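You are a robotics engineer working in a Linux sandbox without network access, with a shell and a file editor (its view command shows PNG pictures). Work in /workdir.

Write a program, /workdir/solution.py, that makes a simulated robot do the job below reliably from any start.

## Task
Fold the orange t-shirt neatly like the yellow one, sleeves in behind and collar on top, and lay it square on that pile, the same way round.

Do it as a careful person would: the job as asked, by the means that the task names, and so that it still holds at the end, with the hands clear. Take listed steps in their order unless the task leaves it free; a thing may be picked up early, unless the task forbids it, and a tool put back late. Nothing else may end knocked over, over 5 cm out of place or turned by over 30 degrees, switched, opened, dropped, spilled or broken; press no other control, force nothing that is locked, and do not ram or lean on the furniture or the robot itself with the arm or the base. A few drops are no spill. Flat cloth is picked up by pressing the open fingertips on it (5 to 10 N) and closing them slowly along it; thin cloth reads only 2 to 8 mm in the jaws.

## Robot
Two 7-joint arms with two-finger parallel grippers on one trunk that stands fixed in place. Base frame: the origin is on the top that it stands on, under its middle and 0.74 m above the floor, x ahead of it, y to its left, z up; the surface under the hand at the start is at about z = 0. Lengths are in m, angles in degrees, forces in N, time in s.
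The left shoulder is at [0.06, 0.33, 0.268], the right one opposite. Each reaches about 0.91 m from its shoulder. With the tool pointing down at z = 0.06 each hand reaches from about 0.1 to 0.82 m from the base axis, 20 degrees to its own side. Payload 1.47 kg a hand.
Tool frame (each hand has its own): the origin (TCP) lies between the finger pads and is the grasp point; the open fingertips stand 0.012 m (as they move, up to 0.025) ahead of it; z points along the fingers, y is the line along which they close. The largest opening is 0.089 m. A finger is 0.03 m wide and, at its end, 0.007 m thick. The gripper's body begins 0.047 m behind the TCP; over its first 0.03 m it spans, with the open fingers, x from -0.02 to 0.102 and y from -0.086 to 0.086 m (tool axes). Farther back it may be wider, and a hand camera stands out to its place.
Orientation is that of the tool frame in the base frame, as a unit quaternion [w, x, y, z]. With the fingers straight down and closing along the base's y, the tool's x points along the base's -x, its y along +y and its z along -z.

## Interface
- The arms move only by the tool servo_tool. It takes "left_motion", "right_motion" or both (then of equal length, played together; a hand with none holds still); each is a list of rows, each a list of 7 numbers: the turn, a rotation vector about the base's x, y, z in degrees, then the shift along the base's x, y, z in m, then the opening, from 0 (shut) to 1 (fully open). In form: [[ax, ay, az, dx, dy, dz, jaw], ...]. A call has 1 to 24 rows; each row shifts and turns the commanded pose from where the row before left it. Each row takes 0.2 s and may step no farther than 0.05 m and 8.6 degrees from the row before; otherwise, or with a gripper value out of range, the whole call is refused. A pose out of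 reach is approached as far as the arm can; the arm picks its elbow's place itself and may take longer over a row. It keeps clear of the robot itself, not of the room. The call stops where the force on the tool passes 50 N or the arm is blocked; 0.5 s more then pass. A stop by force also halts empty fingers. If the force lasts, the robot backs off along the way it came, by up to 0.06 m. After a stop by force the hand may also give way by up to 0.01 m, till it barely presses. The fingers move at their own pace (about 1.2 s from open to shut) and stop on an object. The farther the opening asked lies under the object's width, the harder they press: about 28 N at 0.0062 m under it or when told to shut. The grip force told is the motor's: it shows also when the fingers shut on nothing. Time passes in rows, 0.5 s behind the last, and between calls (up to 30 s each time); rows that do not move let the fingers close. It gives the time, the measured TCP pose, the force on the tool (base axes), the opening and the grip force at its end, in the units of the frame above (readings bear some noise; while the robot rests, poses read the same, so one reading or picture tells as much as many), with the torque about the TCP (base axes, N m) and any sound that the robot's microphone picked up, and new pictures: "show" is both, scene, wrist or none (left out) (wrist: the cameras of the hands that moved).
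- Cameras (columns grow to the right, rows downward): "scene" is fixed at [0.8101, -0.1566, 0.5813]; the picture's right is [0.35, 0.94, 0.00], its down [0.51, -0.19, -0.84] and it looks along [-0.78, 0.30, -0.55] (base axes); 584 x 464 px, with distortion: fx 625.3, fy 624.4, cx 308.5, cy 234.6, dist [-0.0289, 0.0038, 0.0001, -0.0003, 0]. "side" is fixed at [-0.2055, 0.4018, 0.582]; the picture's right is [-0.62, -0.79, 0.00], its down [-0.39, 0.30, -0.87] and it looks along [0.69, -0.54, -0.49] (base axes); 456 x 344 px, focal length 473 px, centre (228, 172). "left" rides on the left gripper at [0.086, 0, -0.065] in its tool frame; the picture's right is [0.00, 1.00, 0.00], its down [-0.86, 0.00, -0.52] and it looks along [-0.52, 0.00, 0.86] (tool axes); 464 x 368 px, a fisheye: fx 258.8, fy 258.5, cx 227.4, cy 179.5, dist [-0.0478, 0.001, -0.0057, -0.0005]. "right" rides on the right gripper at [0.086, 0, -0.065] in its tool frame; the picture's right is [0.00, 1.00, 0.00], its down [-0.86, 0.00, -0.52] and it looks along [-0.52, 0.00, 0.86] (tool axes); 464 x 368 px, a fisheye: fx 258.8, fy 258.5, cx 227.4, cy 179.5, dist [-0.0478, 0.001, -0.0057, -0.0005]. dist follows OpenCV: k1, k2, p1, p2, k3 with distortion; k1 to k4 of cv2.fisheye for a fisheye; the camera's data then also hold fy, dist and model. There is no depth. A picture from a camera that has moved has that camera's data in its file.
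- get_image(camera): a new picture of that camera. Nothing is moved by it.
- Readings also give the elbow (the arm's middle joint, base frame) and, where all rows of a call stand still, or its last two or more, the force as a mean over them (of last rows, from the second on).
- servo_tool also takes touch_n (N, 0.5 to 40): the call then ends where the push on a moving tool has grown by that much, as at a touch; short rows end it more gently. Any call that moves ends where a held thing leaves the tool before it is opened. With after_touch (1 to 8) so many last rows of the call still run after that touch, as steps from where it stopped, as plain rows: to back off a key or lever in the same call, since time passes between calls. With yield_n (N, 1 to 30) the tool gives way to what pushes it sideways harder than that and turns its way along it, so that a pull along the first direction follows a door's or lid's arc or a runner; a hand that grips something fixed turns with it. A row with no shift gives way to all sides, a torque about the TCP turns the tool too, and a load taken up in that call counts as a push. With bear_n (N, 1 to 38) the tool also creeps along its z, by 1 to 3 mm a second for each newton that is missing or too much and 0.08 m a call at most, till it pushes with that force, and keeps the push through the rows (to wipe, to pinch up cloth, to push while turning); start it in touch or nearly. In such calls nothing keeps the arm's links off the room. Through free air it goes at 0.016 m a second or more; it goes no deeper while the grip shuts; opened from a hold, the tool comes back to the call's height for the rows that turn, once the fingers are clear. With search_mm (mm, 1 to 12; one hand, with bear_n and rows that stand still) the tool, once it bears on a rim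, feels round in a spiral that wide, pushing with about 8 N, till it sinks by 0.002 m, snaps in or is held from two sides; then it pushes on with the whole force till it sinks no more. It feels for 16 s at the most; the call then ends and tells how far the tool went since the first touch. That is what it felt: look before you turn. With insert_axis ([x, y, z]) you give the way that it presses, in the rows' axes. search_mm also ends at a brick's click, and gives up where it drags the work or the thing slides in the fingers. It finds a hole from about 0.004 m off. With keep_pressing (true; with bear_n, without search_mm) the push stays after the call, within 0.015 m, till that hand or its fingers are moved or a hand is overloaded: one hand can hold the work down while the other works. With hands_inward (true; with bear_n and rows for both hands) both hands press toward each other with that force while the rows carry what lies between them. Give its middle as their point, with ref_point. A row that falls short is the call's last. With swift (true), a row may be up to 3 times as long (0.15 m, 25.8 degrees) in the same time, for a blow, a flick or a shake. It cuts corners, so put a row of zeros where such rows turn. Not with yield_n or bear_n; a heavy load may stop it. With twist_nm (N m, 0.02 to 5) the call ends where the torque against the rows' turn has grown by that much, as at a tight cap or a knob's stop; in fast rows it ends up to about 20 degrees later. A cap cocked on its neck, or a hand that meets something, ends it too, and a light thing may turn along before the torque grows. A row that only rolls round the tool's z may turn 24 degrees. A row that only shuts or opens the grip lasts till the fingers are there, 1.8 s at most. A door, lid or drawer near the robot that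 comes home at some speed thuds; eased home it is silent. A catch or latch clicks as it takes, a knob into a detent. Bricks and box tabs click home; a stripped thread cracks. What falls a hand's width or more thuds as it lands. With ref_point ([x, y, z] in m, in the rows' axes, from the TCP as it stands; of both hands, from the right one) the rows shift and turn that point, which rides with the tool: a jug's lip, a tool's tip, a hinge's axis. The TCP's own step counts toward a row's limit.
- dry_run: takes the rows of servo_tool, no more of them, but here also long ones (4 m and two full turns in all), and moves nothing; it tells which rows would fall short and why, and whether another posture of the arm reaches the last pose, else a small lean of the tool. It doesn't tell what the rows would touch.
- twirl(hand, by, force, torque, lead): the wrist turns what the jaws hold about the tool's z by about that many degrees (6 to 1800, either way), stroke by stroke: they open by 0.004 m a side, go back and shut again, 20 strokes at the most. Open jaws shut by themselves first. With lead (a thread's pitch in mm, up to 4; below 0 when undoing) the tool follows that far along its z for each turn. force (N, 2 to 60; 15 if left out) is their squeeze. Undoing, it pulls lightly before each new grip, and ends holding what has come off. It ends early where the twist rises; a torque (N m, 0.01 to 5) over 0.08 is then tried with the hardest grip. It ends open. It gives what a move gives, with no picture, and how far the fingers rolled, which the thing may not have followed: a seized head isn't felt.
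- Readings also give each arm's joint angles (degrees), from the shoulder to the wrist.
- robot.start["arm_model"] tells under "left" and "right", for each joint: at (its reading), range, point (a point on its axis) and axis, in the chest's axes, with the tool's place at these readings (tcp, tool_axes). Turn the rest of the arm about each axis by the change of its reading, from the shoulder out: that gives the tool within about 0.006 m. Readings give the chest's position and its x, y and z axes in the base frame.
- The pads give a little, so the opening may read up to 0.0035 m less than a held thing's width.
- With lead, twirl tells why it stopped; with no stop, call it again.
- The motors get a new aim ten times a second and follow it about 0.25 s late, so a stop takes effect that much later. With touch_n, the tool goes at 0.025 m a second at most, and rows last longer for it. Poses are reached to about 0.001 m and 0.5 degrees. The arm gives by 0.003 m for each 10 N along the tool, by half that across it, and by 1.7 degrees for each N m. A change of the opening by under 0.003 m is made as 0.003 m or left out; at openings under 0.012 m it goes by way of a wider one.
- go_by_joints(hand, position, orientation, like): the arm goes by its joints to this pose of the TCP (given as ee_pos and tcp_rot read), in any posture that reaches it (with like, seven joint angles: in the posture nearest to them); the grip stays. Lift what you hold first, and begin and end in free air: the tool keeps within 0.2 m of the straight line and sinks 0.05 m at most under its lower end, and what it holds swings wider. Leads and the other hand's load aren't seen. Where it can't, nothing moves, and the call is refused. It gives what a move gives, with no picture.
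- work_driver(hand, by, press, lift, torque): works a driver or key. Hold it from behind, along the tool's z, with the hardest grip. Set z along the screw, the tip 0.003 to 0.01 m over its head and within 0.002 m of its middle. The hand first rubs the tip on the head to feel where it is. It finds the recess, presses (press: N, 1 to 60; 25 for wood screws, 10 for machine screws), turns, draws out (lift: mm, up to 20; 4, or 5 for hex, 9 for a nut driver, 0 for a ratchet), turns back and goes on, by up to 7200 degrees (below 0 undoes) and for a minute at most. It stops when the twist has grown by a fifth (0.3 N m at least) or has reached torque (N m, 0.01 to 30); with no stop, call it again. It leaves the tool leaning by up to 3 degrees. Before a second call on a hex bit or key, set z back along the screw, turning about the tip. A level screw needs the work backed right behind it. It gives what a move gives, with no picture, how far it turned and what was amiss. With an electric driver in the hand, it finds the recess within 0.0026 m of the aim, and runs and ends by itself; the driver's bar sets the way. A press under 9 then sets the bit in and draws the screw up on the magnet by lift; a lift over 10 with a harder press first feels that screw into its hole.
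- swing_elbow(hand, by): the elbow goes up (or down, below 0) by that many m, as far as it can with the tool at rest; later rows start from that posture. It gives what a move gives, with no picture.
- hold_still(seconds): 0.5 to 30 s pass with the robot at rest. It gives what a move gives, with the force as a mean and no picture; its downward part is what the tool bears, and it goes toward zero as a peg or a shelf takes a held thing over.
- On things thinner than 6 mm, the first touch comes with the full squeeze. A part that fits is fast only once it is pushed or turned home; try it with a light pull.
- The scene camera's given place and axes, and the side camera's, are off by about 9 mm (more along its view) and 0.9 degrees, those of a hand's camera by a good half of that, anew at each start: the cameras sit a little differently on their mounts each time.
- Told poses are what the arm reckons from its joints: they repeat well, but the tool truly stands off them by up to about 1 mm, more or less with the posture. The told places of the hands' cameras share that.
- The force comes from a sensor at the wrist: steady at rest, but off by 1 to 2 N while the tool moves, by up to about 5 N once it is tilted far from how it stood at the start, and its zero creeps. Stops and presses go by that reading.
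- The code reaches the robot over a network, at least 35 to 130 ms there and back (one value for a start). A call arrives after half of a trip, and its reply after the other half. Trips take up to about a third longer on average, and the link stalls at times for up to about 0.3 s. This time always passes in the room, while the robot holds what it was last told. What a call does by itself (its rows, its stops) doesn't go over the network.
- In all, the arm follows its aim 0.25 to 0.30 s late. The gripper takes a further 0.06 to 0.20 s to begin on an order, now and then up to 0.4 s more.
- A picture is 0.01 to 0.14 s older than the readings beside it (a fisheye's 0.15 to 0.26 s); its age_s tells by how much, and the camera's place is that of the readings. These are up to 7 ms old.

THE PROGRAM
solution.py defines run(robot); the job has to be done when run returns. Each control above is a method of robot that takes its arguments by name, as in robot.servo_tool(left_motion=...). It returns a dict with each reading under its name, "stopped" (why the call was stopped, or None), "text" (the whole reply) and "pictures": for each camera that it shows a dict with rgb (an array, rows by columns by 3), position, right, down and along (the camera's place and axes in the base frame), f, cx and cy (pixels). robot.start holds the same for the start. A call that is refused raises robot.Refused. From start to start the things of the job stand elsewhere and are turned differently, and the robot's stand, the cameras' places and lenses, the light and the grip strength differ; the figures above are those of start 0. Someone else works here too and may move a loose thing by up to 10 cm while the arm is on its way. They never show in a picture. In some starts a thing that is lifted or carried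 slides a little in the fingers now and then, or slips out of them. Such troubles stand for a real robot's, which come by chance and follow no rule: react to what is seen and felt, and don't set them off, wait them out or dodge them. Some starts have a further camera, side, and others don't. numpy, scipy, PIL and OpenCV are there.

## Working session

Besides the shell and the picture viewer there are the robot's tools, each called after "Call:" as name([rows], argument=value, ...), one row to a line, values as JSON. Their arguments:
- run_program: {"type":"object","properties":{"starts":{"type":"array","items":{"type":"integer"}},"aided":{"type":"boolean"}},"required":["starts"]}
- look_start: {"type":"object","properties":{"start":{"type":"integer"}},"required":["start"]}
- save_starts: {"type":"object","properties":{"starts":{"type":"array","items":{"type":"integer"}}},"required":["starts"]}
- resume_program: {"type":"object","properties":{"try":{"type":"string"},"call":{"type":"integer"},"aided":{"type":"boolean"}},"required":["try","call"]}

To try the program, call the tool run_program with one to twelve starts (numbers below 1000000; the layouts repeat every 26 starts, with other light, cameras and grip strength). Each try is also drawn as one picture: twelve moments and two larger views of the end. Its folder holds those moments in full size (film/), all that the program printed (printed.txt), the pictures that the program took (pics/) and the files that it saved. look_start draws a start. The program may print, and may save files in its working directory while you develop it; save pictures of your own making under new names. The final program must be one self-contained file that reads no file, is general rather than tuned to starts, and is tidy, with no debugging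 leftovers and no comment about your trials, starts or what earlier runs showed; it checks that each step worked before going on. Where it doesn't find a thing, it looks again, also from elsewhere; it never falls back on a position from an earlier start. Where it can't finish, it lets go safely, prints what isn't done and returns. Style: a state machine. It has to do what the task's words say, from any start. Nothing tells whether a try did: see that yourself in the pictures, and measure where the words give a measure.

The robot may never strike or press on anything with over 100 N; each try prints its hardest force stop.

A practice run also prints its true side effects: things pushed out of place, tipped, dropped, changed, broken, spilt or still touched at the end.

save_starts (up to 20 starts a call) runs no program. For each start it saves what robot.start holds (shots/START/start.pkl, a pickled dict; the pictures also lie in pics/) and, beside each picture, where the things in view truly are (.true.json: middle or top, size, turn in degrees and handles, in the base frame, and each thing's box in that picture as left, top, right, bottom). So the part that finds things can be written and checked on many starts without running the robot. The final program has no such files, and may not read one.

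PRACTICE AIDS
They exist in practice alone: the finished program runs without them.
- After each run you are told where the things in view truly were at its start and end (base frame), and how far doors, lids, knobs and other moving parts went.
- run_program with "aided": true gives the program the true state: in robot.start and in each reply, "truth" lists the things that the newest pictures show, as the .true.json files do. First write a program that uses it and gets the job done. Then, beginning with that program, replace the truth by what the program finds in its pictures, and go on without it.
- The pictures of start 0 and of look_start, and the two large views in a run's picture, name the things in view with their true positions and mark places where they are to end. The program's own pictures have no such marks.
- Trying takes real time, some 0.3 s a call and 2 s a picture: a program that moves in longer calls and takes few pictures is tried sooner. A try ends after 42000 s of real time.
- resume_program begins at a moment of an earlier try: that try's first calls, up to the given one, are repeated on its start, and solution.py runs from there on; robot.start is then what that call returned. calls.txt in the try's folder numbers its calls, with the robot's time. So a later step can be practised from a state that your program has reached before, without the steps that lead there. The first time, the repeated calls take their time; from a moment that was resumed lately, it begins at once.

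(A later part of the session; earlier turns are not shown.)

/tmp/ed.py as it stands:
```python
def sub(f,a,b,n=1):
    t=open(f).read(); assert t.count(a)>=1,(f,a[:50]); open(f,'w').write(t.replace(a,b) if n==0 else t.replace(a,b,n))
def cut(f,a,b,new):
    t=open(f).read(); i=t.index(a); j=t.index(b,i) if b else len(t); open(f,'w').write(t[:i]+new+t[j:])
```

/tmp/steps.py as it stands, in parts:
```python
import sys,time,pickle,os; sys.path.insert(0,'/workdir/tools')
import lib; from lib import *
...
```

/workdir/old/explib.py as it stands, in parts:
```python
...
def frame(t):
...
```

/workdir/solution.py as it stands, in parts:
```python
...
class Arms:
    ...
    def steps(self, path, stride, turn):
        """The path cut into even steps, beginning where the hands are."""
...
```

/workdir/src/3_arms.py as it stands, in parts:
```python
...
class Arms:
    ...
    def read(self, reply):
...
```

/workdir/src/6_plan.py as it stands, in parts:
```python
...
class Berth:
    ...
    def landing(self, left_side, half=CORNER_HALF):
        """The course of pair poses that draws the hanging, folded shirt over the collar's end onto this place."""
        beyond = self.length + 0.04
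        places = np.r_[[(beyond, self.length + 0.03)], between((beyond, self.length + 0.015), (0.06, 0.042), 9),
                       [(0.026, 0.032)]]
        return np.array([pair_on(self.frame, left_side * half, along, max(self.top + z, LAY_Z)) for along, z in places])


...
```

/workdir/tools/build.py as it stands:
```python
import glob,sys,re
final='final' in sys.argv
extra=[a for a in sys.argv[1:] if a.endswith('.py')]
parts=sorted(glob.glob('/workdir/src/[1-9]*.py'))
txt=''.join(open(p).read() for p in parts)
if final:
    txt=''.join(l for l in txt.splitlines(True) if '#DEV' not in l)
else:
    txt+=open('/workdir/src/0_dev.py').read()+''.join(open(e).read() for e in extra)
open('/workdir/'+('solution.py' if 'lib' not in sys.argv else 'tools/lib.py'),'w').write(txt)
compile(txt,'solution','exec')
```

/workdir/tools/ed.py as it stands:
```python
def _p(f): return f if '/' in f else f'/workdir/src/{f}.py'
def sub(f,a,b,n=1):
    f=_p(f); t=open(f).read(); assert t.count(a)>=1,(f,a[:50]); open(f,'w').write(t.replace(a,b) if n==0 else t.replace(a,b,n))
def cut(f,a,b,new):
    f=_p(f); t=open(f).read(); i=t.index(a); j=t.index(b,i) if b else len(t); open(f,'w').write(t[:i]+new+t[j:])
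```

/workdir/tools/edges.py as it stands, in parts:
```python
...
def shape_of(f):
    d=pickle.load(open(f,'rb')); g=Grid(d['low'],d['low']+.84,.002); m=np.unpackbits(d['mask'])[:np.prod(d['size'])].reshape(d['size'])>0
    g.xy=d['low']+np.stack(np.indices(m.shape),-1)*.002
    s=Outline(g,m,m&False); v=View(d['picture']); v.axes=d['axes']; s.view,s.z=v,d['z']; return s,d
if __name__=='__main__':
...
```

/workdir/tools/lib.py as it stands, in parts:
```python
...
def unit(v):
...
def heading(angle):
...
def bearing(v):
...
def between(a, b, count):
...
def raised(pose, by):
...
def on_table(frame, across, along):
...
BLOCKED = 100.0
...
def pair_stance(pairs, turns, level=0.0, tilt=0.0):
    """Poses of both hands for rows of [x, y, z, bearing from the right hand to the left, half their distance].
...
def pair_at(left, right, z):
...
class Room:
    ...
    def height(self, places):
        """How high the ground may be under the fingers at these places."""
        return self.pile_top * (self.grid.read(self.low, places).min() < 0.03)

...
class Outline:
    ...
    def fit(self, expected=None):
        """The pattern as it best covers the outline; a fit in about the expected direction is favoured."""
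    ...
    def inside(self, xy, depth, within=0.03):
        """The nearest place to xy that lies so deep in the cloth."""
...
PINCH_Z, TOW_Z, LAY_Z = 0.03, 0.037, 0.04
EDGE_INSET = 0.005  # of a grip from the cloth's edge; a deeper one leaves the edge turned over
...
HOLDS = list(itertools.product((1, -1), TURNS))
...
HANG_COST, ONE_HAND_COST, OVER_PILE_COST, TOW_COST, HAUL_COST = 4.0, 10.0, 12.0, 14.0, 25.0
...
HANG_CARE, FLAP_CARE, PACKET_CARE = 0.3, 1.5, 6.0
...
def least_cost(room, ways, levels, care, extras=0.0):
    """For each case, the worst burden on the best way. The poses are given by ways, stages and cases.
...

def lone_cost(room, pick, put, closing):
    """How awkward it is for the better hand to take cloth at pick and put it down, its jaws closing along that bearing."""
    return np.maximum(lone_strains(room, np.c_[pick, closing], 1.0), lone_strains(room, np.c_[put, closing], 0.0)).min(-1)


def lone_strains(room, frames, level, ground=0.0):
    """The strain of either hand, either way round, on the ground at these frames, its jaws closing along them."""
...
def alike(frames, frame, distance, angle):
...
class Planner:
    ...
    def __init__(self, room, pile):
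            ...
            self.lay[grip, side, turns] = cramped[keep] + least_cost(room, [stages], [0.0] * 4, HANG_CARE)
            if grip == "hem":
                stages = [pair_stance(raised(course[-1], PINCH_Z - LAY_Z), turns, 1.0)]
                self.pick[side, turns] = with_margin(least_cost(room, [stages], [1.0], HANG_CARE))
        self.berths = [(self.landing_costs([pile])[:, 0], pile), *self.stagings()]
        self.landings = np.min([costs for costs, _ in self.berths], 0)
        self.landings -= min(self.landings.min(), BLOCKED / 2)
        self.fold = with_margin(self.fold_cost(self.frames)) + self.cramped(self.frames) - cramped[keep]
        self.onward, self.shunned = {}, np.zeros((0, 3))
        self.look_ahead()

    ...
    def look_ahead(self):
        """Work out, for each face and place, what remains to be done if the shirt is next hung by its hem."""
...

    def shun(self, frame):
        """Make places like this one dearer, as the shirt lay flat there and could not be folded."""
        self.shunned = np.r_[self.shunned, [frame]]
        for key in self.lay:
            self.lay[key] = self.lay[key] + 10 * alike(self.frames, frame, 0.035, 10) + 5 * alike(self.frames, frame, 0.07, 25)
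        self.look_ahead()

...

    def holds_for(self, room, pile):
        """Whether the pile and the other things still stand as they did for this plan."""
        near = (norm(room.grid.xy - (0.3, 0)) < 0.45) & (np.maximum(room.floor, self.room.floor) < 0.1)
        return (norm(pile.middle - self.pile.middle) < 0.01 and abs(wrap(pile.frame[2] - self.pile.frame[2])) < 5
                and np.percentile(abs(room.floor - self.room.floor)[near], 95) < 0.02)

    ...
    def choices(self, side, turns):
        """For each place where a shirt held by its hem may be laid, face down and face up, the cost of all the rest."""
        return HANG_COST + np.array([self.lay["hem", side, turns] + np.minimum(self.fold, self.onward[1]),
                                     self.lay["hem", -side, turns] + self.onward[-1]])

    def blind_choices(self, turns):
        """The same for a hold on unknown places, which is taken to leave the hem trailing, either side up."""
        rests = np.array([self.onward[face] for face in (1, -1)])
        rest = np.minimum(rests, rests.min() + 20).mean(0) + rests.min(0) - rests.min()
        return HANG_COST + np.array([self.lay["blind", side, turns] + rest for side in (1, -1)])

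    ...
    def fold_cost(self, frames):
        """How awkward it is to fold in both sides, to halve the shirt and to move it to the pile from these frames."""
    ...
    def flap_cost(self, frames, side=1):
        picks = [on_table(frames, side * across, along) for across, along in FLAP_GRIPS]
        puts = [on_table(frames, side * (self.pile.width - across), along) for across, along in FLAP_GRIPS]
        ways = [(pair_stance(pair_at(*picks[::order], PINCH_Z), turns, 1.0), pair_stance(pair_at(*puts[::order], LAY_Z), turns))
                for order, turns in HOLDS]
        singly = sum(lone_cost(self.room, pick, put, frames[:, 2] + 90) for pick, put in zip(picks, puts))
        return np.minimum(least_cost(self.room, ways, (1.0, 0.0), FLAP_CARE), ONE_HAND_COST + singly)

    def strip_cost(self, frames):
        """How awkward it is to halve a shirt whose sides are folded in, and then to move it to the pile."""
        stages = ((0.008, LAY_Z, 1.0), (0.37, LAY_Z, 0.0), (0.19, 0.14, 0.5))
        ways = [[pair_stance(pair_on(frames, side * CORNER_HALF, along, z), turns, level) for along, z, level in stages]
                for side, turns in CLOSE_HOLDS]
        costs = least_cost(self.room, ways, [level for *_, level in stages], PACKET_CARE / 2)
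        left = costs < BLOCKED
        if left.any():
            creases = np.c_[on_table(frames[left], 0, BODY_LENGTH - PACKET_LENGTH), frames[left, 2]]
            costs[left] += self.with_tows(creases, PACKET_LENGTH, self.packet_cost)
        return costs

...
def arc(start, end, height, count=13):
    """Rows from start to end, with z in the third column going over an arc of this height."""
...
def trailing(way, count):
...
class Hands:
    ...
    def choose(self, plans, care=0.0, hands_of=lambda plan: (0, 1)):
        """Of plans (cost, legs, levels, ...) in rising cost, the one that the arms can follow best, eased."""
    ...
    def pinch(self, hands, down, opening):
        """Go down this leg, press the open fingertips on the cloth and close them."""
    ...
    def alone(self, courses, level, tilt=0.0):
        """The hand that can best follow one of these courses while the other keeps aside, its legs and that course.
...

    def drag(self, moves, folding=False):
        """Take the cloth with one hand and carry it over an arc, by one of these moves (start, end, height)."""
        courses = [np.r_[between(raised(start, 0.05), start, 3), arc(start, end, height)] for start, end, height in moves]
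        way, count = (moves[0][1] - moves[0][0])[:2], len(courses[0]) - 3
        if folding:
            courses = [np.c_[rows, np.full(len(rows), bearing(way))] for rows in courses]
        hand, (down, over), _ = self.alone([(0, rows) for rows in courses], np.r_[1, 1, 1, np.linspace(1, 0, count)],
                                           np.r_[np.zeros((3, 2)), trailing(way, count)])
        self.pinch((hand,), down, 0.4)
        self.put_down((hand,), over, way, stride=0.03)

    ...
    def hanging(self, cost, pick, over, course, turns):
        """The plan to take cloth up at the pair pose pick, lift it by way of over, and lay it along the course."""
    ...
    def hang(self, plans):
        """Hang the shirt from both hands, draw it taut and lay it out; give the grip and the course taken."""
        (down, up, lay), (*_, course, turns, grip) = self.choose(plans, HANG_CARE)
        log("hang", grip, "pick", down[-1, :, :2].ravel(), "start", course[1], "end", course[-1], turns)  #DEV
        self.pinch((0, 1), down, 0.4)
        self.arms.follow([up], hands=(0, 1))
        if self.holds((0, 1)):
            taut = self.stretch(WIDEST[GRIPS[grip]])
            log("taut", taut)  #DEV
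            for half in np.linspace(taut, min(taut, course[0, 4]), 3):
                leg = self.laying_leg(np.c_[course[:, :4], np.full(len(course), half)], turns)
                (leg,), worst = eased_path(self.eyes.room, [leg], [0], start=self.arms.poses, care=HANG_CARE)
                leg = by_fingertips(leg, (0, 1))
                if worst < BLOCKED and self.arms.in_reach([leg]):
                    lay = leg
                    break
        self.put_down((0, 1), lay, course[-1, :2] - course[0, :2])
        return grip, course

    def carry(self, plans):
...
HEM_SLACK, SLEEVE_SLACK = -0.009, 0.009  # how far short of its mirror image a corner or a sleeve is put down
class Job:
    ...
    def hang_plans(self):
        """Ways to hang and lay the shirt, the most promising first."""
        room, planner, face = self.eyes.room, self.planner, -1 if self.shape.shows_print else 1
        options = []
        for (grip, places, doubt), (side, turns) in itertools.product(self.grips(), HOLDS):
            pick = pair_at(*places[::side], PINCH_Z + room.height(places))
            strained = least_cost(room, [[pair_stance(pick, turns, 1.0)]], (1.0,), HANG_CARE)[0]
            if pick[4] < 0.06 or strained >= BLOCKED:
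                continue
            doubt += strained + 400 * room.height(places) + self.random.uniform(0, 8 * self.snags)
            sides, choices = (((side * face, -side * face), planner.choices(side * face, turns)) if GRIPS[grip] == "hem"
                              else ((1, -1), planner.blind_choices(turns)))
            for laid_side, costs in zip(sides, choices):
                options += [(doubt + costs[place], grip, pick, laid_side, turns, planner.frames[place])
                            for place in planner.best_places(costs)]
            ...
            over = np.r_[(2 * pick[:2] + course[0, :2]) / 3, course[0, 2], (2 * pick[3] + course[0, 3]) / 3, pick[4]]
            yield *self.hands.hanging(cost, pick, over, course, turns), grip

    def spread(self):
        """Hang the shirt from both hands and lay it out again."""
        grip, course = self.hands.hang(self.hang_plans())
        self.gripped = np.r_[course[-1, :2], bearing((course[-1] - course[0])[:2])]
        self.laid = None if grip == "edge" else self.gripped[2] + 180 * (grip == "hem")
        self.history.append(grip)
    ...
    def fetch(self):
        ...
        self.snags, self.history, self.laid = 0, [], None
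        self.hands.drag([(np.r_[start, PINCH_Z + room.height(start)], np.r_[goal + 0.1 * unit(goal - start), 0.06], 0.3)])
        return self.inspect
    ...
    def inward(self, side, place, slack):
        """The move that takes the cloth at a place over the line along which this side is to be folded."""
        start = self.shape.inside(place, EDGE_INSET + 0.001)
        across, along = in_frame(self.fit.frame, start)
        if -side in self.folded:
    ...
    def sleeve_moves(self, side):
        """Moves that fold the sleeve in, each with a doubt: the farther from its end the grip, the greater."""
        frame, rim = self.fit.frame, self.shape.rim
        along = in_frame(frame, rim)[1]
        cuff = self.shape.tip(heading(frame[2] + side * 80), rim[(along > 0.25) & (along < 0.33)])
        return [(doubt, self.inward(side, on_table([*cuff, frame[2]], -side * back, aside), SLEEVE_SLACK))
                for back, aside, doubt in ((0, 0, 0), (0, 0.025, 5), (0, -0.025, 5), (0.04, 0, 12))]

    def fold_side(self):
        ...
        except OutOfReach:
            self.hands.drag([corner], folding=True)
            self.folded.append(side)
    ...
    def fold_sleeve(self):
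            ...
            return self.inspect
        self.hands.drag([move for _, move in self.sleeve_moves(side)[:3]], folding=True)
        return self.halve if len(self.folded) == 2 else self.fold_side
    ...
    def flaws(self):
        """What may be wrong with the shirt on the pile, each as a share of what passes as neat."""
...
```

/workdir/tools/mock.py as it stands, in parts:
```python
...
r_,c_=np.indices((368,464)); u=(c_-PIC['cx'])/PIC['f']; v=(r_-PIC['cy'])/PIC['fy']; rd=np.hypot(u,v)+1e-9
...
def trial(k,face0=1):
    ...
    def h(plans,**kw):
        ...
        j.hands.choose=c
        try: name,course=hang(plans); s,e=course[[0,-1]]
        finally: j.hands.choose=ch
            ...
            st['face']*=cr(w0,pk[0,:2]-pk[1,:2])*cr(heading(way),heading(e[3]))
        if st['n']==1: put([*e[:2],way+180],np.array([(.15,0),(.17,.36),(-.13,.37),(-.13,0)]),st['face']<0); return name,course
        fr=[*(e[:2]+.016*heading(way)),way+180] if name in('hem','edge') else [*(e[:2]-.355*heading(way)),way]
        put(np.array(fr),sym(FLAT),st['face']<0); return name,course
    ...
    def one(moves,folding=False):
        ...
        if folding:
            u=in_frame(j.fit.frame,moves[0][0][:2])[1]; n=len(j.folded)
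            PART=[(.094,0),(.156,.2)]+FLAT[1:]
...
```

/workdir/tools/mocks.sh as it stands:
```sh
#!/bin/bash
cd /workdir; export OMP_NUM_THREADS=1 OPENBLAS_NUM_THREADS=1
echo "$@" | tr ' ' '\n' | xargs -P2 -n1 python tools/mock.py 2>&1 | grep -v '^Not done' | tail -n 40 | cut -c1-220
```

View /workdir/view/a.png

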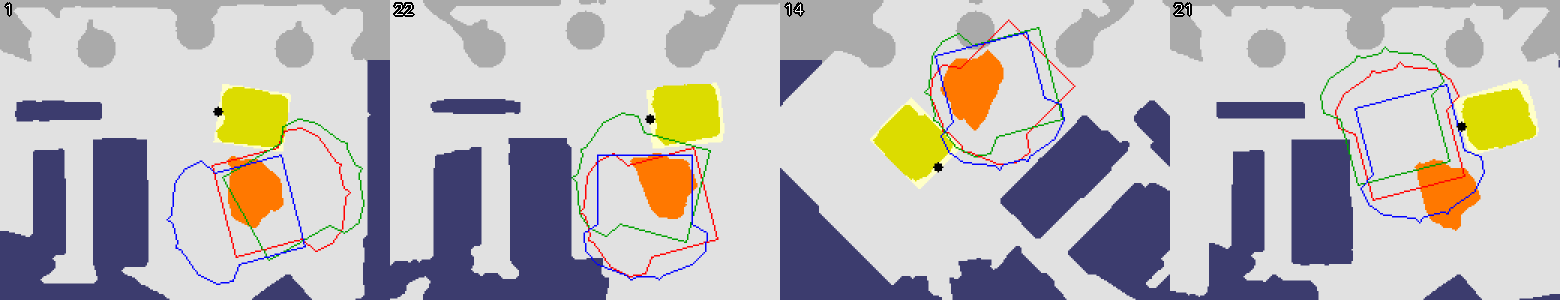

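```bash
cd /workdir; cat > /tmp/e4.py <<'E'
import sys; sys.path.insert(0,'/workdir/tools')
from ed import *
H='8_hands'; J='9_job'; P='6_plan'
cut(P,'''        ways = [(pair_stance(pair_at(*picks''','''    def strip_cost''','''        grounds = np.c_[np.zeros(len(frames)), self.room.height(picks[1][:, None])]  # a sleeve may lie on the pile
        ways = np.array([(pair_stance(pair_at(*picks[::order], PINCH_Z), turns, 1.0),
                          pair_stance(pair_at(*puts[::order], LAY_Z), turns)) for order, turns in HOLDS])
        ways[:, 0, ..., 2] += [grounds[:, ::order] for order, _ in HOLDS]
        singly = sum(lone_cost(self.room, pick, put, frames[:, 2] + 90, ground) for pick, put, ground in zip(picks, puts, grounds.T))
        return np.minimum(least_cost(self.room, ways, (1.0, 0.0), FLAP_CARE), ONE_HAND_COST + singly) + 200 * grounds[:, 1]

''')
sub(P,'def lone_cost(room, pick, put, closing):','def lone_cost(room, pick, put, closing, ground):')
sub(P,'lone_strains(room, np.c_[pick, closing], 1.0), lone','lone_strains(room, np.c_[pick, closing], 1.0, ground), lone')
sub('4_sight','''        return self.pile_top * (self.grid.read(self.low, places).min() < 0.03)''','''        return self.pile_top * (self.grid.read(self.low, np.atleast_2d(places)).min(-1) < 0.03)''')
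sub(P,'''        self.onward, self.shunned = {}, np.zeros((0, 3))
''','''        self.onward, self.wear, self.shunned = {}, np.zeros(len(keep)), np.zeros((0, 3))
''')
cut(P,'    def shun(self','    def holds_for','''    def tried(self, frame, cost=4.0):
        """Make places like this one dearer for a while, so that the job does not go round in circles."""
        self.wear = 0.9 * self.wear + cost * (2 * alike(self.frames, frame, 0.035, 10) + alike(self.frames, frame, 0.07, 25)) / 3
        self.look_ahead()

    def shun(self, frame):
        """Note that the shirt lay flat in this frame and could not be folded."""
        self.shunned = np.r_[self.shunned, [frame]]
        self.tried(frame, 12.0)

    def suits(self, frame):
        """Whether a shirt that lies flat in this frame can be folded there; if few places do, a near miss is worth a try."""
        limit = BLOCKED if len(self.shunned) < 3 else 2 * BLOCKED
        return not alike(self.shunned, frame, 0.02, 6).any() and self.fold_cost(frame)[0] < limit

''')
sub(P,'''        return HANG_COST + np.array([self.lay["hem", side, turns] + np.minimum(self.fold, self.onward[1]),
                                     self.lay["hem", -side, turns] + self.onward[-1]])''','''        return HANG_COST + self.wear + np.array([self.lay["hem", side, turns] + np.minimum(self.fold, self.onward[1]),
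                                                 self.lay["hem", -side, turns] + self.onward[-1]])''')
sub(P,'return HANG_COST + np.array([self.lay["blind"','return HANG_COST + self.wear + np.array([self.lay["blind"')
sub(J,'yield *self.hands.hanging(cost, pick, over, course, turns), grip','yield *self.hands.hanging(cost, pick, over, course, turns), grip, frame')
sub(J,'''        grip, course = self.hands.hang(self.hang_plans())
''','''        course, grip, frame = self.hands.hang(self.hang_plans())
        self.planner.tried(frame)
''')
sub(H,'(*_, course, turns, grip) = self.choose(plans, HANG_CARE)','(*_, course, turns, grip, frame) = self.choose(plans, HANG_CARE)')
sub(H,'        return grip, course\n','        return course, grip, frame\n')
sub(H,'give the grip and the course taken.','give the course, the grip and the frame chosen.')
sub(J,'''        start = self.shape.inside(place, EDGE_INSET + 0.001)
''','''        start = self.shape.inside(place, EDGE_INSET + 0.001 + 0.3 * self.eyes.room.height(place))  # what lies higher seems farther out
''')
sub(J,'''        return [(doubt, self.inward(side, on_table([*cuff, frame[2]], -side * back, aside), SLEEVE_SLACK))
                for back, aside, doubt in ((0, 0, 0), (0, 0.025, 5), (0, -0.025, 5), (0.04, 0, 12))]
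''','''        moves = []
        for back, aside, doubt in ((0, 0, 0), (0, 0.025, 5), (0, -0.025, 5), (0.04, 0, 12)):
            move = self.inward(side, on_table([*cuff, frame[2]], -side * back, aside), SLEEVE_SLACK)
            on_brink = -0.02 < room.grid.read(room.low, move[0][:2]) < 0.022
            moves.append((doubt + 15 * on_brink + 5 * self.setbacks * self.random.uniform(), move))
        return moves
''')
sub(J,'frame, rim = self.fit.frame, self.shape.rim','frame, rim, room = self.fit.frame, self.shape.rim, self.eyes.room')
sub(J,'''each with a doubt: the farther from its end the grip, the greater."""''','''each with a doubt: a grip had best be at its end and off the pile's brink."""''')
sub(J,'self.hands.drag([corner], folding=True)','self.hands.drag([(0, corner)], folding=True)')
sub(J,'self.hands.drag([move for _, move in self.sleeve_moves(side)[:3]], folding=True)','self.hands.drag(self.sleeve_moves(side), folding=True)')
sub(J,'''        self.hands.drag([(np.r_[start, PINCH_Z + room.height(start)], np.r_[goal + 0.1 * unit(goal - start), 0.06], 0.3)])''','''        self.hands.drag([(0, (np.r_[start, PINCH_Z + room.height(start)], np.r_[goal + 0.1 * unit(goal - start), 0.06], 0.3))])''')
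cut(H,'    def drag(self','        self.pinch((hand,), down, 0.4)','''    def drag(self, options, folding=False):
        """Take the cloth with one hand and carry it over an arc, by one of these options: a doubt and a move.

        A move is a start, an end and the height of the arc between them.
        """
        doubts, moves = zip(*options)
        courses = [np.r_[between(raised(start, 0.05), start, 3), arc(start, end, height)] for start, end, height in moves]
        way, count = (moves[0][1] - moves[0][0])[:2], len(courses[0]) - 3
        if folding:
            courses = [np.c_[rows, np.full(len(rows), bearing(way))] for rows in courses]
        hand, (down, over), _ = self.alone(zip(doubts, courses), np.r_[1, 1, 1, np.linspace(1, 0, count)],
                                           np.r_[np.zeros((3, 2)), trailing(way, count)])
''')
M='/workdir/tools/mock.py'
sub(M,'try: name,course=hang(plans);','try: course,name,fr0=hang(plans);')
sub(M,'return name,course','return course,name,fr0',0)
sub(M,'moves[0][0][:2]','moves[0][1][0][:2]')
sub(M,'(e[:2]+.016*heading(way))','(e[:2]+.008*heading(way))')
E
python /tmp/e4.py; python tools/build.py lib; OMP_NUM_THREADS=1 python /tmp/steps.py 1 22 14 21 | grep -v "all 0"
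```

```text
22 36s flat&lay 146 flaps 112 strip 12 +tow 19 all 16 landings [894. 894. 894.   1. 894.   3.   7. 894. 894.   0.   0. 894.   7. 894.
 894. 894.]
   dir 0: n 2 f+ 2 f- 1 both 1 strip 0 tow 2 all 1 best 85
   dir 90: n 5 f+ 5 f- 4 both 4 strip 4 tow 4 all 4 best 71
   dir 105: n 10 f+ 10 f- 10 both 10 strip 5 tow 6 all 6 best 70
   dir 120: n 17 f+ 17 f- 17 both 17 strip 0 tow 2 all 2 best 87
   dir 255: n 9 f+ 5 f- 7 both 5 strip 1 tow 1 all 1 best 85
   dir 285: n 14 f+ 14 f- 14 both 14 strip 1 tow 2 all 2 best 80
1 51s flat&lay 295 flaps 194 strip 131 +tow 169 all 123 landings [895. 895. 895.   0. 895.   1.   0. 895. 895.   4.   0. 895.   2. 895.
 895. 895.]
   dir 0: n 17 f+ 15 f- 11 both 9 strip 0 tow 8 all 2 best 76
   dir 60: n 2 f+ 2 f- 2 both 2 strip 2 tow 2 all 2 best 67
   dir 75: n 11 f+ 10 f- 11 both 10 strip 11 tow 11 all 10 best 65
   dir 90: n 32 f+ 32 f- 24 both 24 strip 20 tow 20 all 18 best 60
   dir 105: n 38 f+ 38 f- 30 both 30 strip 20 tow 29 all 23 best 52
   dir 120: n 34 f+ 34 f- 22 both 22 strip 18 tow 23 all 19 best 62
   dir 135: n 8 f+ 8 f- 5 both 5 strip 2 tow 3 all 2 best 68
   dir 240: n 7 f+ 7 f- 7 both 7 strip 0 tow 2 all 1 best 116
   dir 255: n 17 f+ 15 f- 17 both 15 strip 10 tow 10 all 10 best 82
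   dir 270: n 36 f+ 30 f- 35 both 29 strip 18 tow 20 all 15 best 68
   dir 285: n 37 f+ 26 f- 36 both 25 strip 16 tow 18 all 15 best 60
   dir 300: n 20 f+ 5 f- 19 both 5 strip 9 tow 15 all 3 best 76
   dir 315: n 5 f+ 4 f- 3 both 3 strip 5 tow 5 all 3 best 61
14 43s flat&lay 36 flaps 7 strip 12 +tow 13 all 6 landings [897.   3.   2.  48.  47.  48. 897. 897.  41.  44. 897.   1. 897.   2.
   0. 897.]
   dir 15: n 5 f+ 3 f- 2 both 2 strip 2 tow 2 all 2 best 52
   dir 285: n 2 f+ 2 f- 1 both 1 strip 1 tow 1 all 1 best 66
   dir 300: n 5 f+ 4 f- 4 both 3 strip 2 tow 2 all 2 best 69
   dir 315: n 11 f+ 1 f- 9 both 1 strip 3 tow 3 all 1 best 58
21 51s flat&lay 316 flaps 143 strip 116 +tow 177 all 82 landings [893. 893. 893.  28. 893.  25.  28. 893. 893.   0.   0. 893.   6. 893.
 893. 893.]
   dir 0: n 26 f+ 21 f- 2 both 1 strip 10 tow 26 all 1 best 85
   dir 15: n 38 f+ 35 f- 20 both 18 strip 26 tow 35 all 18 best 62
   dir 30: n 28 f+ 26 f- 24 both 23 strip 21 tow 24 all 22 best 62
   dir 45: n 3 f+ 3 f- 3 both 3 strip 3 tow 3 all 3 best 72
   dir 75: n 2 f+ 2 f- 1 both 1 strip 2 tow 2 all 1 best 74
   dir 90: n 10 f+ 10 f- 9 both 9 strip 6 tow 6 all 6 best 67
   dir 105: n 16 f+ 16 f- 15 both 15 strip 5 tow 6 all 6 best 66
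   dir 180: n 6 f+ 4 f- 6 both 4 strip 3 tow 3 all 1 best 50
   dir 195: n 23 f+ 18 f- 22 both 17 strip 19 tow 19 all 15 best 35
   dir 210: n 9 f+ 2 f- 8 both 2 strip 7 tow 7 all 2 best 47
   dir 285: n 12 f+ 5 f- 10 both 3 strip 2 tow 4 all 1 best 79
   dir 300: n 11 f+ 6 f- 9 both 5 strip 2 tow 7 all 1 best 102
   dir 315: n 28 f+ 9 f- 18 both 5 strip 3 tow 6 all 2 best 82
   dir 345: n 20 f+ 14 f- 7 both 4 strip 2 tow 13 all 3 best 95
```

```bash
cd /workdir; time tools/mocks.sh 1 22 14 21u 19 11
```

```text
The shirt lies folded on the pile.
22 1 38s sim 275 t120:1 h15:2 1 1 f:2 h:9 T22 p:3/0.2 | NEAT
The shirt lies folded on the pile.
1 1 57s sim 267 t105:2 h75:3 h15:8 f:0 1 1 h:3 p:7/0.4 | NEAT
The shirt lies folded on the pile.
14 1 65s sim 403 t105:2 e105:2 !no free way  h60:1 h195:5 h210:8 h105:2 f:6 f:2 h:3 p:4/0.4 | NEAT
The shirt lies folded on the pile.
21 -1 62s sim 241 t105:1 h105:1 f:3 f:4 h:1 p:122/0.2 | NEAT
The shirt lies folded on the pile.
19 1 52s sim 261 t30:1 h30:8 f:1 f:2 h:8 p:7/0.3 | NEAT
The shirt lies folded on the pile.
11 1 74s sim 218 t90:0 h75:3 f:1 f:12 h:2 p:1/0.0 | NEAT
real	3m17.910s
user	5m46.928s
sys	0m2.336s
```

```bash
cd /workdir; for f in runs/02[456]_start*/log.txt; do grep -H -E "^result" $f | sed 's/runs\///; s/\/log.txt:result//; s/motif.*\(NEAT\|it \|a p\|its\)/\1/' | cut -c1-170; done; for f in runs/026_start*/log.txt; do grep -H -E "^packet" $f | tail -1 | sed 's/runs\///; s/\/log.txt:packet//'; done
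```

```text
024_start130 [-0.001 -0.002] 5.0 0.193 0.202 0.986 [0.011 0.004 0.009 0.004] beyond [-0.013  0.015  0.008  0.003] it stands out over the pile
024_start133 [-0.008 -0.002] -2.0 0.178 0.235 0.999 [0.008 0.006 0.003 0.007] beyond [ 0.009 -0.016  0.004  0.011] NEAT
024_start138 [-0.006 -0.003] -2.5 0.169 0.217 0.997 [0.007 0.003 0.004 0.006] beyond [-0.001 -0.015  0.004  0.011] NEAT
024_start139 [0.002 0.001] -2.0 0.191 0.224 0.989 [0.012 0.006 0.002 0.003] beyond [0.01  0.004 0.    0.007] NEAT
024_start153 [-0.009 -0.004] 3.0 0.18 0.222 0.992 [0.007 0.003 0.003 0.005] beyond [-0.005 -0.006  0.008  0.004] NEAT
025_start156 [0.003 0.001] 1.0 0.203 0.232 0.988 [0.007 0.016 0.003 0.009] beyond [0.01  0.026 0.001 0.008] it sticks out
025_start159 [-0.003 -0.002] 0.0 0.166 0.204 0.998 [0.016 0.011 0.003 0.008] beyond [-0.009 -0.004  0.004 -0.001] NEAT
025_start163 [-0.01   0.002] 0.5 0.212 0.235 0.975 [0.014 0.004 0.005 0.004] beyond [0.021 0.005 0.003 0.023] its size is not the pile's
025_start164 [-0.01  -0.002] 2.0 0.177 0.206 0.988 [0.011 0.004 0.003 0.011] beyond [-0.015 -0.008  0.005  0.009] NEAT
025_start165 [-0.001  0.008] 1.0 0.2 0.217 1.007 [0.017 0.016 0.002 0.012] beyond [ 0.018  0.024 -0.008  0.015] it sticks out
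025_start168 [-0.006 -0.001] 0.0 0.187 0.217 0.991 [0.013 0.004 0.005 0.012] beyond [ 0.    -0.005  0.005  0.014] it stands out over the pile
025_start169 [0.007 0.007] 6.0 0.212 0.231 0.951 [0.012 0.023 0.009 0.009] beyond [ 0.021  0.06  -0.005  0.   ] it is not square
025_start172 [-0.019  0.003] 4.5 0.185 0.209 0.98 [0.011 0.002 0.004 0.015] beyond [-0.    -0.006  0.004  0.022] its collar is not on top in the middle
025_start174 [ 0.007 -0.008] 1.5 0.194 0.224 0.978 [0.008 0.003 0.006 0.004] beyond [-0.003  0.015  0.012 -0.002] it stands out over the pile
025_start180 [ 0.006 -0.001] 0.0 0.189 0.213 1.0 [0.013 0.018 0.003 0.005] beyond [-0.001  0.025  0.003 -0.001] it sticks out
026_start182 [-0.002 -0.009] 1.5 0.173 0.221 0.976 [0.009 0.008 0.005 0.006] beyond [-0.008 -0.     0.012 -0.002] NEAT
026_start183 [-0.021 -0.007] 8.5 0.164 0.222 0.955 [0.006 0.01  0.008 0.004] beyond [-0.004 -0.009  0.012  0.007] it is not square
026_start187 [-0.008 -0.005] -1.0 0.18 0.213 0.989 [0.011 0.005 0.003 0.006] beyond [-0.005 -0.009  0.006  0.011] NEAT
026_start188 [-0.006  0.   ] -0.5 0.19 0.205 0.997 [0.01  0.005 0.004 0.008] beyond [-0.005 -0.     0.003  0.017] it stands out over the pile
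026_start189 [ 0.    -0.009] -0.5 0.187 0.228 0.989 [0.012 0.009 0.004 0.007] beyond [0.004 0.006 0.012 0.006] NEAT
026_start192 [ 0.005 -0.002] -4.0 0.17 0.211 0.999 [0.008 0.007 0.003 0.01 ] beyond [-0.008 -0.01   0.006  0.006] NEAT
026_start202 [-0.002 -0.   ] 1.0 0.178 0.225 1.002 [0.015 0.005 0.002 0.015] beyond [ 0.015 -0.001  0.001  0.008] it sticks out
026_start182 [  0.38    0.057 240.788] 0.175 0.202 0.988 [0.011 0.003 0.002 0.003]
026_start183 [  0.414   0.135 352.538] 0.169 0.195 0.983 [0.012 0.011 0.005 0.002]
026_start187 [ 0.503 -0.135 81.17 ] 0.17 0.201 0.994 [0.011 0.003 0.002 0.004]
026_start188 [ 0.344  0.166 65.588] 0.18 0.205 0.983 [0.006 0.005 0.002 0.003]
026_start189 [  0.316  -0.048 340.612] 0.18 0.212 0.971 [0.01  0.004 0.004 0.006]
026_start192 [  0.322   0.145 149.915] 0.166 0.198 0.998 [0.009 0.004 0.003 0.003]
026_start202 [ 0.341  0.139 96.964] 0.182 0.205 0.991 [0.01  0.007 0.002 0.004]
026_start203 [  0.578   0.108 157.264] 0.174 0.212 0.997 [0.014 0.005 0.003 0.003]
```

```bash
cd /workdir; sed -i 's/s=Outline(g,m,m&False)/s=Outline(g,m,type("C",(),dict(green=m\&False,yellow=m\&False)))/' tools/edges.py; python tools/zoom.py 026 'packet|result' 195 0.16
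```

```text
(no output)
```

View /workdir/view/a.png

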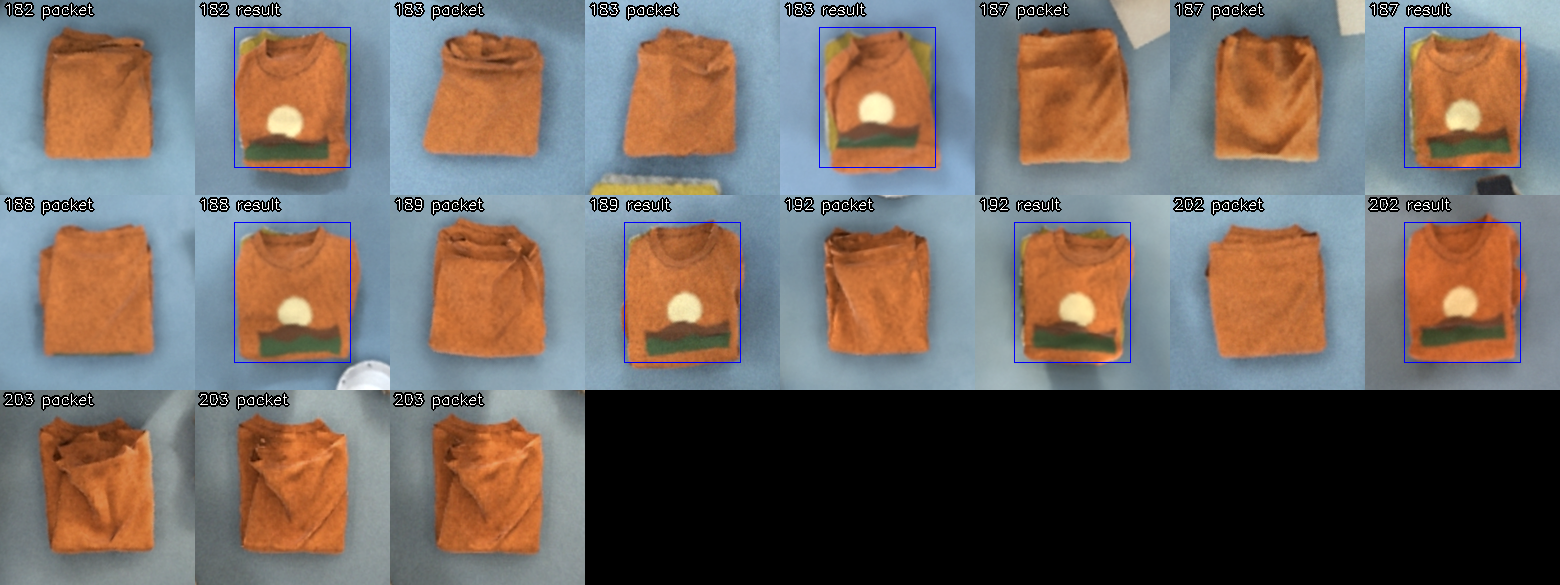

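```bash
cd /workdir; ls runs/026_start187 | grep -v -E "^(k[0-9]|s[0-9])"; ls runs/026_start187/film | head -30; ls runs | grep -v _start | head; cat runs/026_start187/printed.txt; tail -3 runs/026_start187/calls.txt | cut -c1-300
```

```text
calls.txt
film
film.png
log.txt
pics
printed.txt
solution.py
00_0s.png
01_19s.png
02_38s.png
03_60s.png
04_104s.png
05_129s.png
06_156s.png
07_188s.png
08_225s.png
09_270s.png
10_317s.png
11_367s.png
The shirt lies folded on the pile.
215 364.7 s dry_run
216 366.7 s servo_tool
217 366.8 s get_image
```

```bash
cd /workdir; grep -n "0.026, 0.032" src/6_plan.py; sed -i 's/\[(0.026, 0.032)\]\]/[(0.029, 0.032)]]/; s/(0.06, 0.042), 9)/(0.062, 0.042), 9)/' src/6_plan.py
cat > old/x29.py <<'E'

TIME_LIMIT, TIME_TO_REDO = 1900.0, 500.0
E
python tools/build.py old/x29.py; python -c "import ast;ast.parse(open('solution.py').read())"; tail -5 solution.py; wc -l solution.py; ls runs | tail -3; rm -rf old/src_029; cp -r src old/src_029
```

```text
147:                       [(0.026, 0.032)]]
    if fit is not None:
        cv2.putText(im, "%.2f c%.2f s%.0f,%.0f" % (fit.score, fit.cover, fit.sleeves[0] * 1e4, fit.sleeves[1] * 1e4), (3, im.shape[0] - 6), 0, 0.7, (255, 255, 255), 2)
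    return im

TIME_LIMIT, TIME_TO_REDO = 1900.0, 500.0
2117 solution.py
026_start203
027_start192
028_start192
```

Call:
run_program(starts=[209,210,211,212,219,222,223,225,227,228,229,230])

```text
start 209: the program ran to its end; ended at 1772 s after 920 calls; force stops 0; side effects: none; picture: runs/029_start209/film.png
truly, at the start (base frame, m): orange t-shirt middle [0.527, 0.189, 0.026], its own corners (two of the hem, then the upper outer ends) [[0.517, 0.173, 0.001], [0.58, 0.195, 0.001], [0.619, 0.21, 0.005], [0.442, 0.138, 0.001]], the middle of its top edge [0.64, 0.168, 0.001], 24% lying open; wringer leaflet middle [0.56, -0.251, 0.133], turned 0.0 degrees; folded yellow t-shirt middle [0.289, 0.188, 0.031], turned 171.0 degrees; folded white t-shirt middle [0.286, 0.178, 0.01], turned 168.0 degrees
truly, at the end (base frame, m): orange t-shirt middle [0.259, 0.193, 0.056], its own corners (two of the hem, then the upper outer ends) [[0.367, 0.085, 0.018], [0.227, 0.163, 0.049], [0.187, 0.22, 0.06], [0.27, 0.131, 0.043]], the middle of its top edge [0.204, 0.078, 0.041], 31% lying open
Not done: it stands out over the pile; its size is not the pile's; a part of it sticks out; it is not square

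start 210: the program ran to its end; ended at 1250 s after 755 calls; force stops 0; side effects: none; picture: runs/029_start210/film.png
truly, at the start (base frame, m): orange t-shirt middle [0.265, -0.059, 0.026], its own corners (two of the hem, then the upper outer ends) [[0.281, -0.071, 0.001], [0.264, -0.006, 0.001], [0.253, 0.035, 0.005], [0.308, -0.148, 0.001]], the middle of its top edge [0.297, 0.051, 0.001], 24% lying open; folded yellow t-shirt middle [0.285, -0.428, 0.031], turned -85.0 degrees; folded white t-shirt middle [0.297, -0.42, 0.01], turned -88.0 degrees; wringer leaflet middle [0.701, -0.09, 0.133], turned 90.0 degrees
truly, at the end (base frame, m): orange t-shirt middle [0.269, -0.432, 0.059], its own corners (two of the hem, then the upper outer ends) [[0.32, -0.367, 0.043], [0.33, -0.453, 0.052], [0.323, -0.501, 0.053], [0.34, -0.423, 0.062]], the middle of its top edge [0.383, -0.428, 0.043], 27% lying open
The shirt lies folded on the pile.

start 211: the program ran to its end; ended at 1906 s after 1075 calls; force stops 0; side effects: none; picture: runs/029_start211/film.png
truly, at the start (base frame, m): orange t-shirt middle [0.299, 0.054, 0.026], its own corners (two of the hem, then the upper outer ends) [[0.318, 0.05, 0.001], [0.276, 0.102, 0.001], [0.249, 0.135, 0.005], [0.375, -0.009, 0.001]], the middle of its top edge [0.283, 0.168, 0.001], 24% lying open; folded yellow t-shirt middle [0.29, -0.279, 0.031], turned -80.0 degrees; folded white t-shirt middle [0.3, -0.267, 0.01], turned -82.0 degrees; wringer leaflet middle [0.701, 0.01, 0.133], turned 90.0 degrees
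truly, at the end (base frame, m): orange t-shirt middle [0.339, 0.089, 0.007], its own corners (two of the hem, then the upper outer ends) [[0.372, 0.355, 0.013], [0.562, 0.138, 0.005], [0.412, -0.06, 0.001], [0.105, 0.136, 0.01]], the middle of its top edge [0.22, -0.062, 0.003], 86% lying open
Not done: the shirt is not folded and not on the pile

start 212: the program ran to its end; ended at 981 s after 551 calls; force stops 0; side effects: none; picture: runs/029_start212/film.png
truly, at the start (base frame, m): orange t-shirt middle [0.302, -0.162, 0.026], its own corners (two of the hem, then the upper outer ends) [[0.317, -0.174, 0.001], [0.304, -0.108, 0.001], [0.296, -0.067, 0.005], [0.34, -0.253, 0.001]], the middle of its top edge [0.341, -0.053, 0.001], 24% lying open; folded yellow t-shirt middle [0.183, -0.533, 0.031], turned -120.0 degrees; folded white t-shirt middle [0.192, -0.53, 0.01], turned -123.0 degrees; wringer leaflet middle [0.701, -0.19, 0.133], turned 90.0 degrees
truly, at the end (base frame, m): orange t-shirt middle [0.155, -0.497, 0.058], its own corners (two of the hem, then the upper outer ends) [[0.244, -0.502, 0.046], [0.197, -0.575, 0.048], [0.171, -0.56, 0.053], [0.206, -0.471, 0.056]], the middle of its top edge [0.26, -0.565, 0.044], 26% lying open
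The shirt lies folded on the pile.

start 219: the program ran to its end; ended at 471 s after 291 calls; force stops 0; side effects: none; picture: runs/029_start219/film.png
truly, at the start (base frame, m): orange t-shirt middle [0.325, 0.324, 0.026], its own corners (two of the hem, then the upper outer ends) [[0.341, 0.314, 0.001], [0.318, 0.377, 0.001], [0.303, 0.416, 0.005], [0.377, 0.24, 0.001]], the middle of its top edge [0.345, 0.437, 0.001], 24% lying open; folded yellow t-shirt middle [0.234, -0.035, 0.031], turned -106.0 degrees; folded white t-shirt middle [0.244, -0.034, 0.01], turned -109.0 degrees; wringer leaflet middle [0.751, 0.26, 0.133], turned 90.0 degrees
truly, at the end (base frame, m): orange t-shirt middle [0.211, -0.036, 0.058], its own corners (two of the hem, then the upper outer ends) [[0.298, 0.004, 0.056], [0.275, -0.101, 0.046], [0.21, -0.078, 0.057], [0.237, -0.012, 0.056]], the middle of its top edge [0.313, -0.069, 0.043], 26% lying open
The shirt lies folded on the pile.

start 222: the program ran to its end; ended at 1365 s after 781 calls; force stops 0; side effects: none; picture: runs/029_start222/film.png
truly, at the start (base frame, m): orange t-shirt middle [0.202, -0.01, 0.026], its own corners (two of the hem, then the upper outer ends) [[0.219, -0.001, 0.001], [0.153, 0.009, 0.001], [0.111, 0.015, 0.005], [0.301, -0.005, 0.001]], the middle of its top edge [0.113, 0.062, 0.001], 24% lying open; wringer leaflet middle [0.489, 0.291, 0.133], turned 135.0 degrees; folded yellow t-shirt middle [0.378, -0.201, 0.031], turned -45.0 degrees; folded white t-shirt middle [0.384, -0.192, 0.01], turned -48.0 degrees; sprung bearing middle [0.751, 0.367, 0.13], turned 135.0 degrees; new roller middle [0.658, 0.46, 0.102],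 turned 135.0 degrees
truly, at the end (base frame, m): orange t-shirt middle [0.195, 0.063, 0.008], its own corners (two of the hem, then the upper outer ends) [[0.216, 0.306, 0.01], [0.01, 0.14, 0.011], [0.136, -0.12, 0.015], [0.418, 0.084, 0.001]], the middle of its top edge [0.277, -0.098, 0.002], 76% lying open; wringer leaflet middle [0.489, 0.291, 0.133], turned 135.0 degrees; folded yellow t-shirt middle [0.388, -0.212, 0.031], turned -42.0 degrees; folded white t-shirt middle [0.388, -0.21, 0.01], turned -48.0 degrees; sprung bearing middle [0.565, 0.553, 0.13], turned 135.0 degrees
Not done: the shirt is not folded and not on the pile (no free way for the hands)

start 223: the program ran to its end; ended at 741 s after 430 calls; force stops 0; side effects: none; picture: runs/029_start223/film.png
truly, at the start (base frame, m): orange t-shirt middle [0.302, 0.123, 0.026], its own corners (two of the hem, then the upper outer ends) [[0.321, 0.114, 0.001], [0.292, 0.176, 0.001], [0.275, 0.214, 0.006], [0.36, 0.038, 0.001]], the middle of its top edge [0.315, 0.235, 0.002], 24% lying open; folded yellow t-shirt middle [0.388, -0.095, 0.031], turned -113.0 degrees; folded white t-shirt middle [0.397, -0.09, 0.01], turned -116.0 degrees; wringer leaflet middle [0.751, 0.16, 0.133], turned 90.0 degrees
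truly, at the end (base frame, m): orange t-shirt middle [0.379, -0.082, 0.058], its own corners (two of the hem, then the upper outer ends) [[0.479, -0.053, 0.044], [0.413, -0.158, 0.055], [0.42, -0.063, 0.062], [0.395, -0.103, 0.06]], the middle of its top edge [0.483, -0.122, 0.043], 27% lying open
The shirt lies folded on the pile.

start 225: the program ran to its end; ended at 400 s after 228 calls; force stops 0; side effects: none; picture: runs/029_start225/film.png
truly, at the start (base frame, m): orange t-shirt middle [0.227, 0.125, 0.026], its own corners (two of the hem, then the upper outer ends) [[0.242, 0.113, 0.001], [0.225, 0.178, 0.001], [0.213, 0.219, 0.005], [0.271, 0.036, 0.001]], the middle of its top edge [0.257, 0.236, 0.001], 24% lying open; wringer leaflet middle [0.701, 0.11, 0.133], turned 90.0 degrees; folded yellow t-shirt middle [0.245, -0.146, 0.031], turned -69.0 degrees; folded white t-shirt middle [0.254, -0.137, 0.01], turned -72.0 degrees
truly, at the end (base frame, m): orange t-shirt middle [0.224, -0.153, 0.057], its own corners (two of the hem, then the upper outer ends) [[0.293, -0.083, 0.046], [0.308, -0.146, 0.052], [0.274, -0.194, 0.064], [0.227, -0.103, 0.059]], the middle of its top edge [0.326, -0.121, 0.043], 25% lying open
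The shirt lies folded on the pile.

start 227: the program ran to its end; ended at 460 s after 260 calls; force stops 1, the hardest at 78 N; side effects: none; picture: runs/029_start227/film.png
truly, at the start (base frame, m): orange t-shirt middle [0.235, -0.069, 0.026], its own corners (two of the hem, then the upper outer ends) [[0.254, -0.067, 0.001], [0.198, -0.03, 0.001], [0.163, -0.006, 0.005], [0.326, -0.107, 0.001]], the middle of its top edge [0.185, 0.035, 0.001], 24% lying open; folded yellow t-shirt middle [0.405, -0.253, 0.031], turned -53.0 degrees; folded white t-shirt middle [0.414, -0.249, 0.01], turned -56.0 degrees; wringer leaflet middle [0.56, 0.22, 0.133], turned 135.0 degrees
truly, at the end (base frame, m): orange t-shirt middle [0.401, -0.264, 0.056], its own corners (two of the hem, then the upper outer ends) [[0.415, -0.161, 0.045], [0.498, -0.249, 0.046], [0.468, -0.249, 0.051], [0.431, -0.258, 0.047]], the middle of its top edge [0.49, -0.194, 0.043], 27% lying open; sprung bearing middle [0.635, 0.482, 0.13], turned 135.0 degrees
The shirt lies folded on the pile.

start 228: the program ran to its end; ended at 995 s after 571 calls; force stops 0; side effects: none; picture: runs/029_start228/film.png
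truly, at the start (base frame, m): orange t-shirt middle [0.322, 0.04, 0.026], its own corners (two of the hem, then the upper outer ends) [[0.34, 0.035, 0.001], [0.3, 0.089, 0.001], [0.275, 0.122, 0.005], [0.395, -0.026, 0.001]], the middle of its top edge [0.309, 0.154, 0.001], 24% lying open; folded yellow t-shirt middle [0.374, -0.183, 0.031], turned -79.0 degrees; folded white t-shirt middle [0.385, -0.171, 0.01], turned -81.0 degrees; wringer leaflet middle [0.701, 0.06, 0.133], turned 90.0 degrees
truly, at the end (base frame, m): orange t-shirt middle [0.361, -0.195, 0.059], its own corners (two of the hem, then the upper outer ends) [[0.422, -0.135, 0.059], [0.417, -0.188, 0.052], [0.433, -0.177, 0.043], [0.357, -0.247, 0.053]], the middle of its top edge [0.483, -0.159, 0.042], 25% lying open
The shirt lies folded on the pile.

start 229: the program ran to its end; ended at 1915 s after 1045 calls; force stops 3, the hardest at 139 N; side effects: wringing leaflet was pushed out of place; picture: runs/029_start229/film.png
truly, at the start (base frame, m): orange t-shirt middle [0.529, 0.257, 0.026], its own corners (two of the hem, then the upper outer ends) [[0.523, 0.24, 0.001], [0.58, 0.275, 0.001], [0.615, 0.297, 0.005], [0.457, 0.19, 0.001]], the middle of its top edge [0.644, 0.26, 0.001], 24% lying open; wringer leaflet middle [0.56, -0.151, 0.133], turned 0.0 degrees; folded yellow t-shirt middle [0.29, 0.432, 0.031], turned -167.0 degrees; folded white t-shirt middle [0.302, 0.422, 0.01], turned -169.0 degrees; sprung bearing middle [0.428, -0.39, 0.13], turned 0.0 degrees; new roller middle [0.56, -0.39, 0.102], turned 0.0 degrees
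truly, at the end (base frame, m): orange t-shirt middle [0.44, 0.226, 0.017], its own corners (two of the hem, then the upper outer ends) [[0.348, 0.311, 0.025], [0.293, 0.162, 0.002], [0.628, 0.116, 0.016], [0.342, 0.296, 0.009]], the middle of its top edge [0.462, 0.136, 0.019], 39% lying open; sprung bearing middle [0.428, -0.39, 0.13], turned 0.0 degrees; new roller middle [0.56, -0.39, 0.102], turned 0.0 degrees
Not done: the shirt is not folded and not on the pile

start 230: the program ran to its end; ended at 1916 s after 972 calls; force stops 0; side effects: none; picture: runs/029_start230/film.png
truly, at the start (base frame, m): orange t-shirt middle [0.517, 0.266, 0.026], its own corners (two of the hem, then the upper outer ends) [[0.513, 0.247, 0.001], [0.565, 0.289, 0.001], [0.598, 0.315, 0.005], [0.453, 0.19, 0.001]], the middle of its top edge [0.631, 0.282, 0.001], 24% lying open; wringer leaflet middle [0.56, -0.151, 0.133], turned 0.0 degrees; folded yellow t-shirt middle [0.284, 0.33, 0.031], turned -174.0 degrees; folded white t-shirt middle [0.293, 0.318, 0.01], turned -177.0 degrees; sprung bearing middle [0.428, -0.39, 0.13], turned 0.0 degrees; new roller middle [0.56, -0.39, 0.102], turned 0.0 degrees
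truly, at the end (base frame, m): orange t-shirt middle [0.576, 0.292, 0.014], its own corners (two of the hem, then the upper outer ends) [[0.714, 0.436, 0.002], [0.614, 0.226, 0.002], [0.493, 0.456, 0.002], [0.665, 0.1, 0.012]], the middle of its top edge [0.451, 0.237, 0.002], 49% lying open; sprung bearing middle [0.428, -0.39, 0.13], turned 0.0 degrees; new roller middle [0.56, -0.39, 0.102], turned 0.0 degrees
Not done: the shirt is not folded and not on the pile
```

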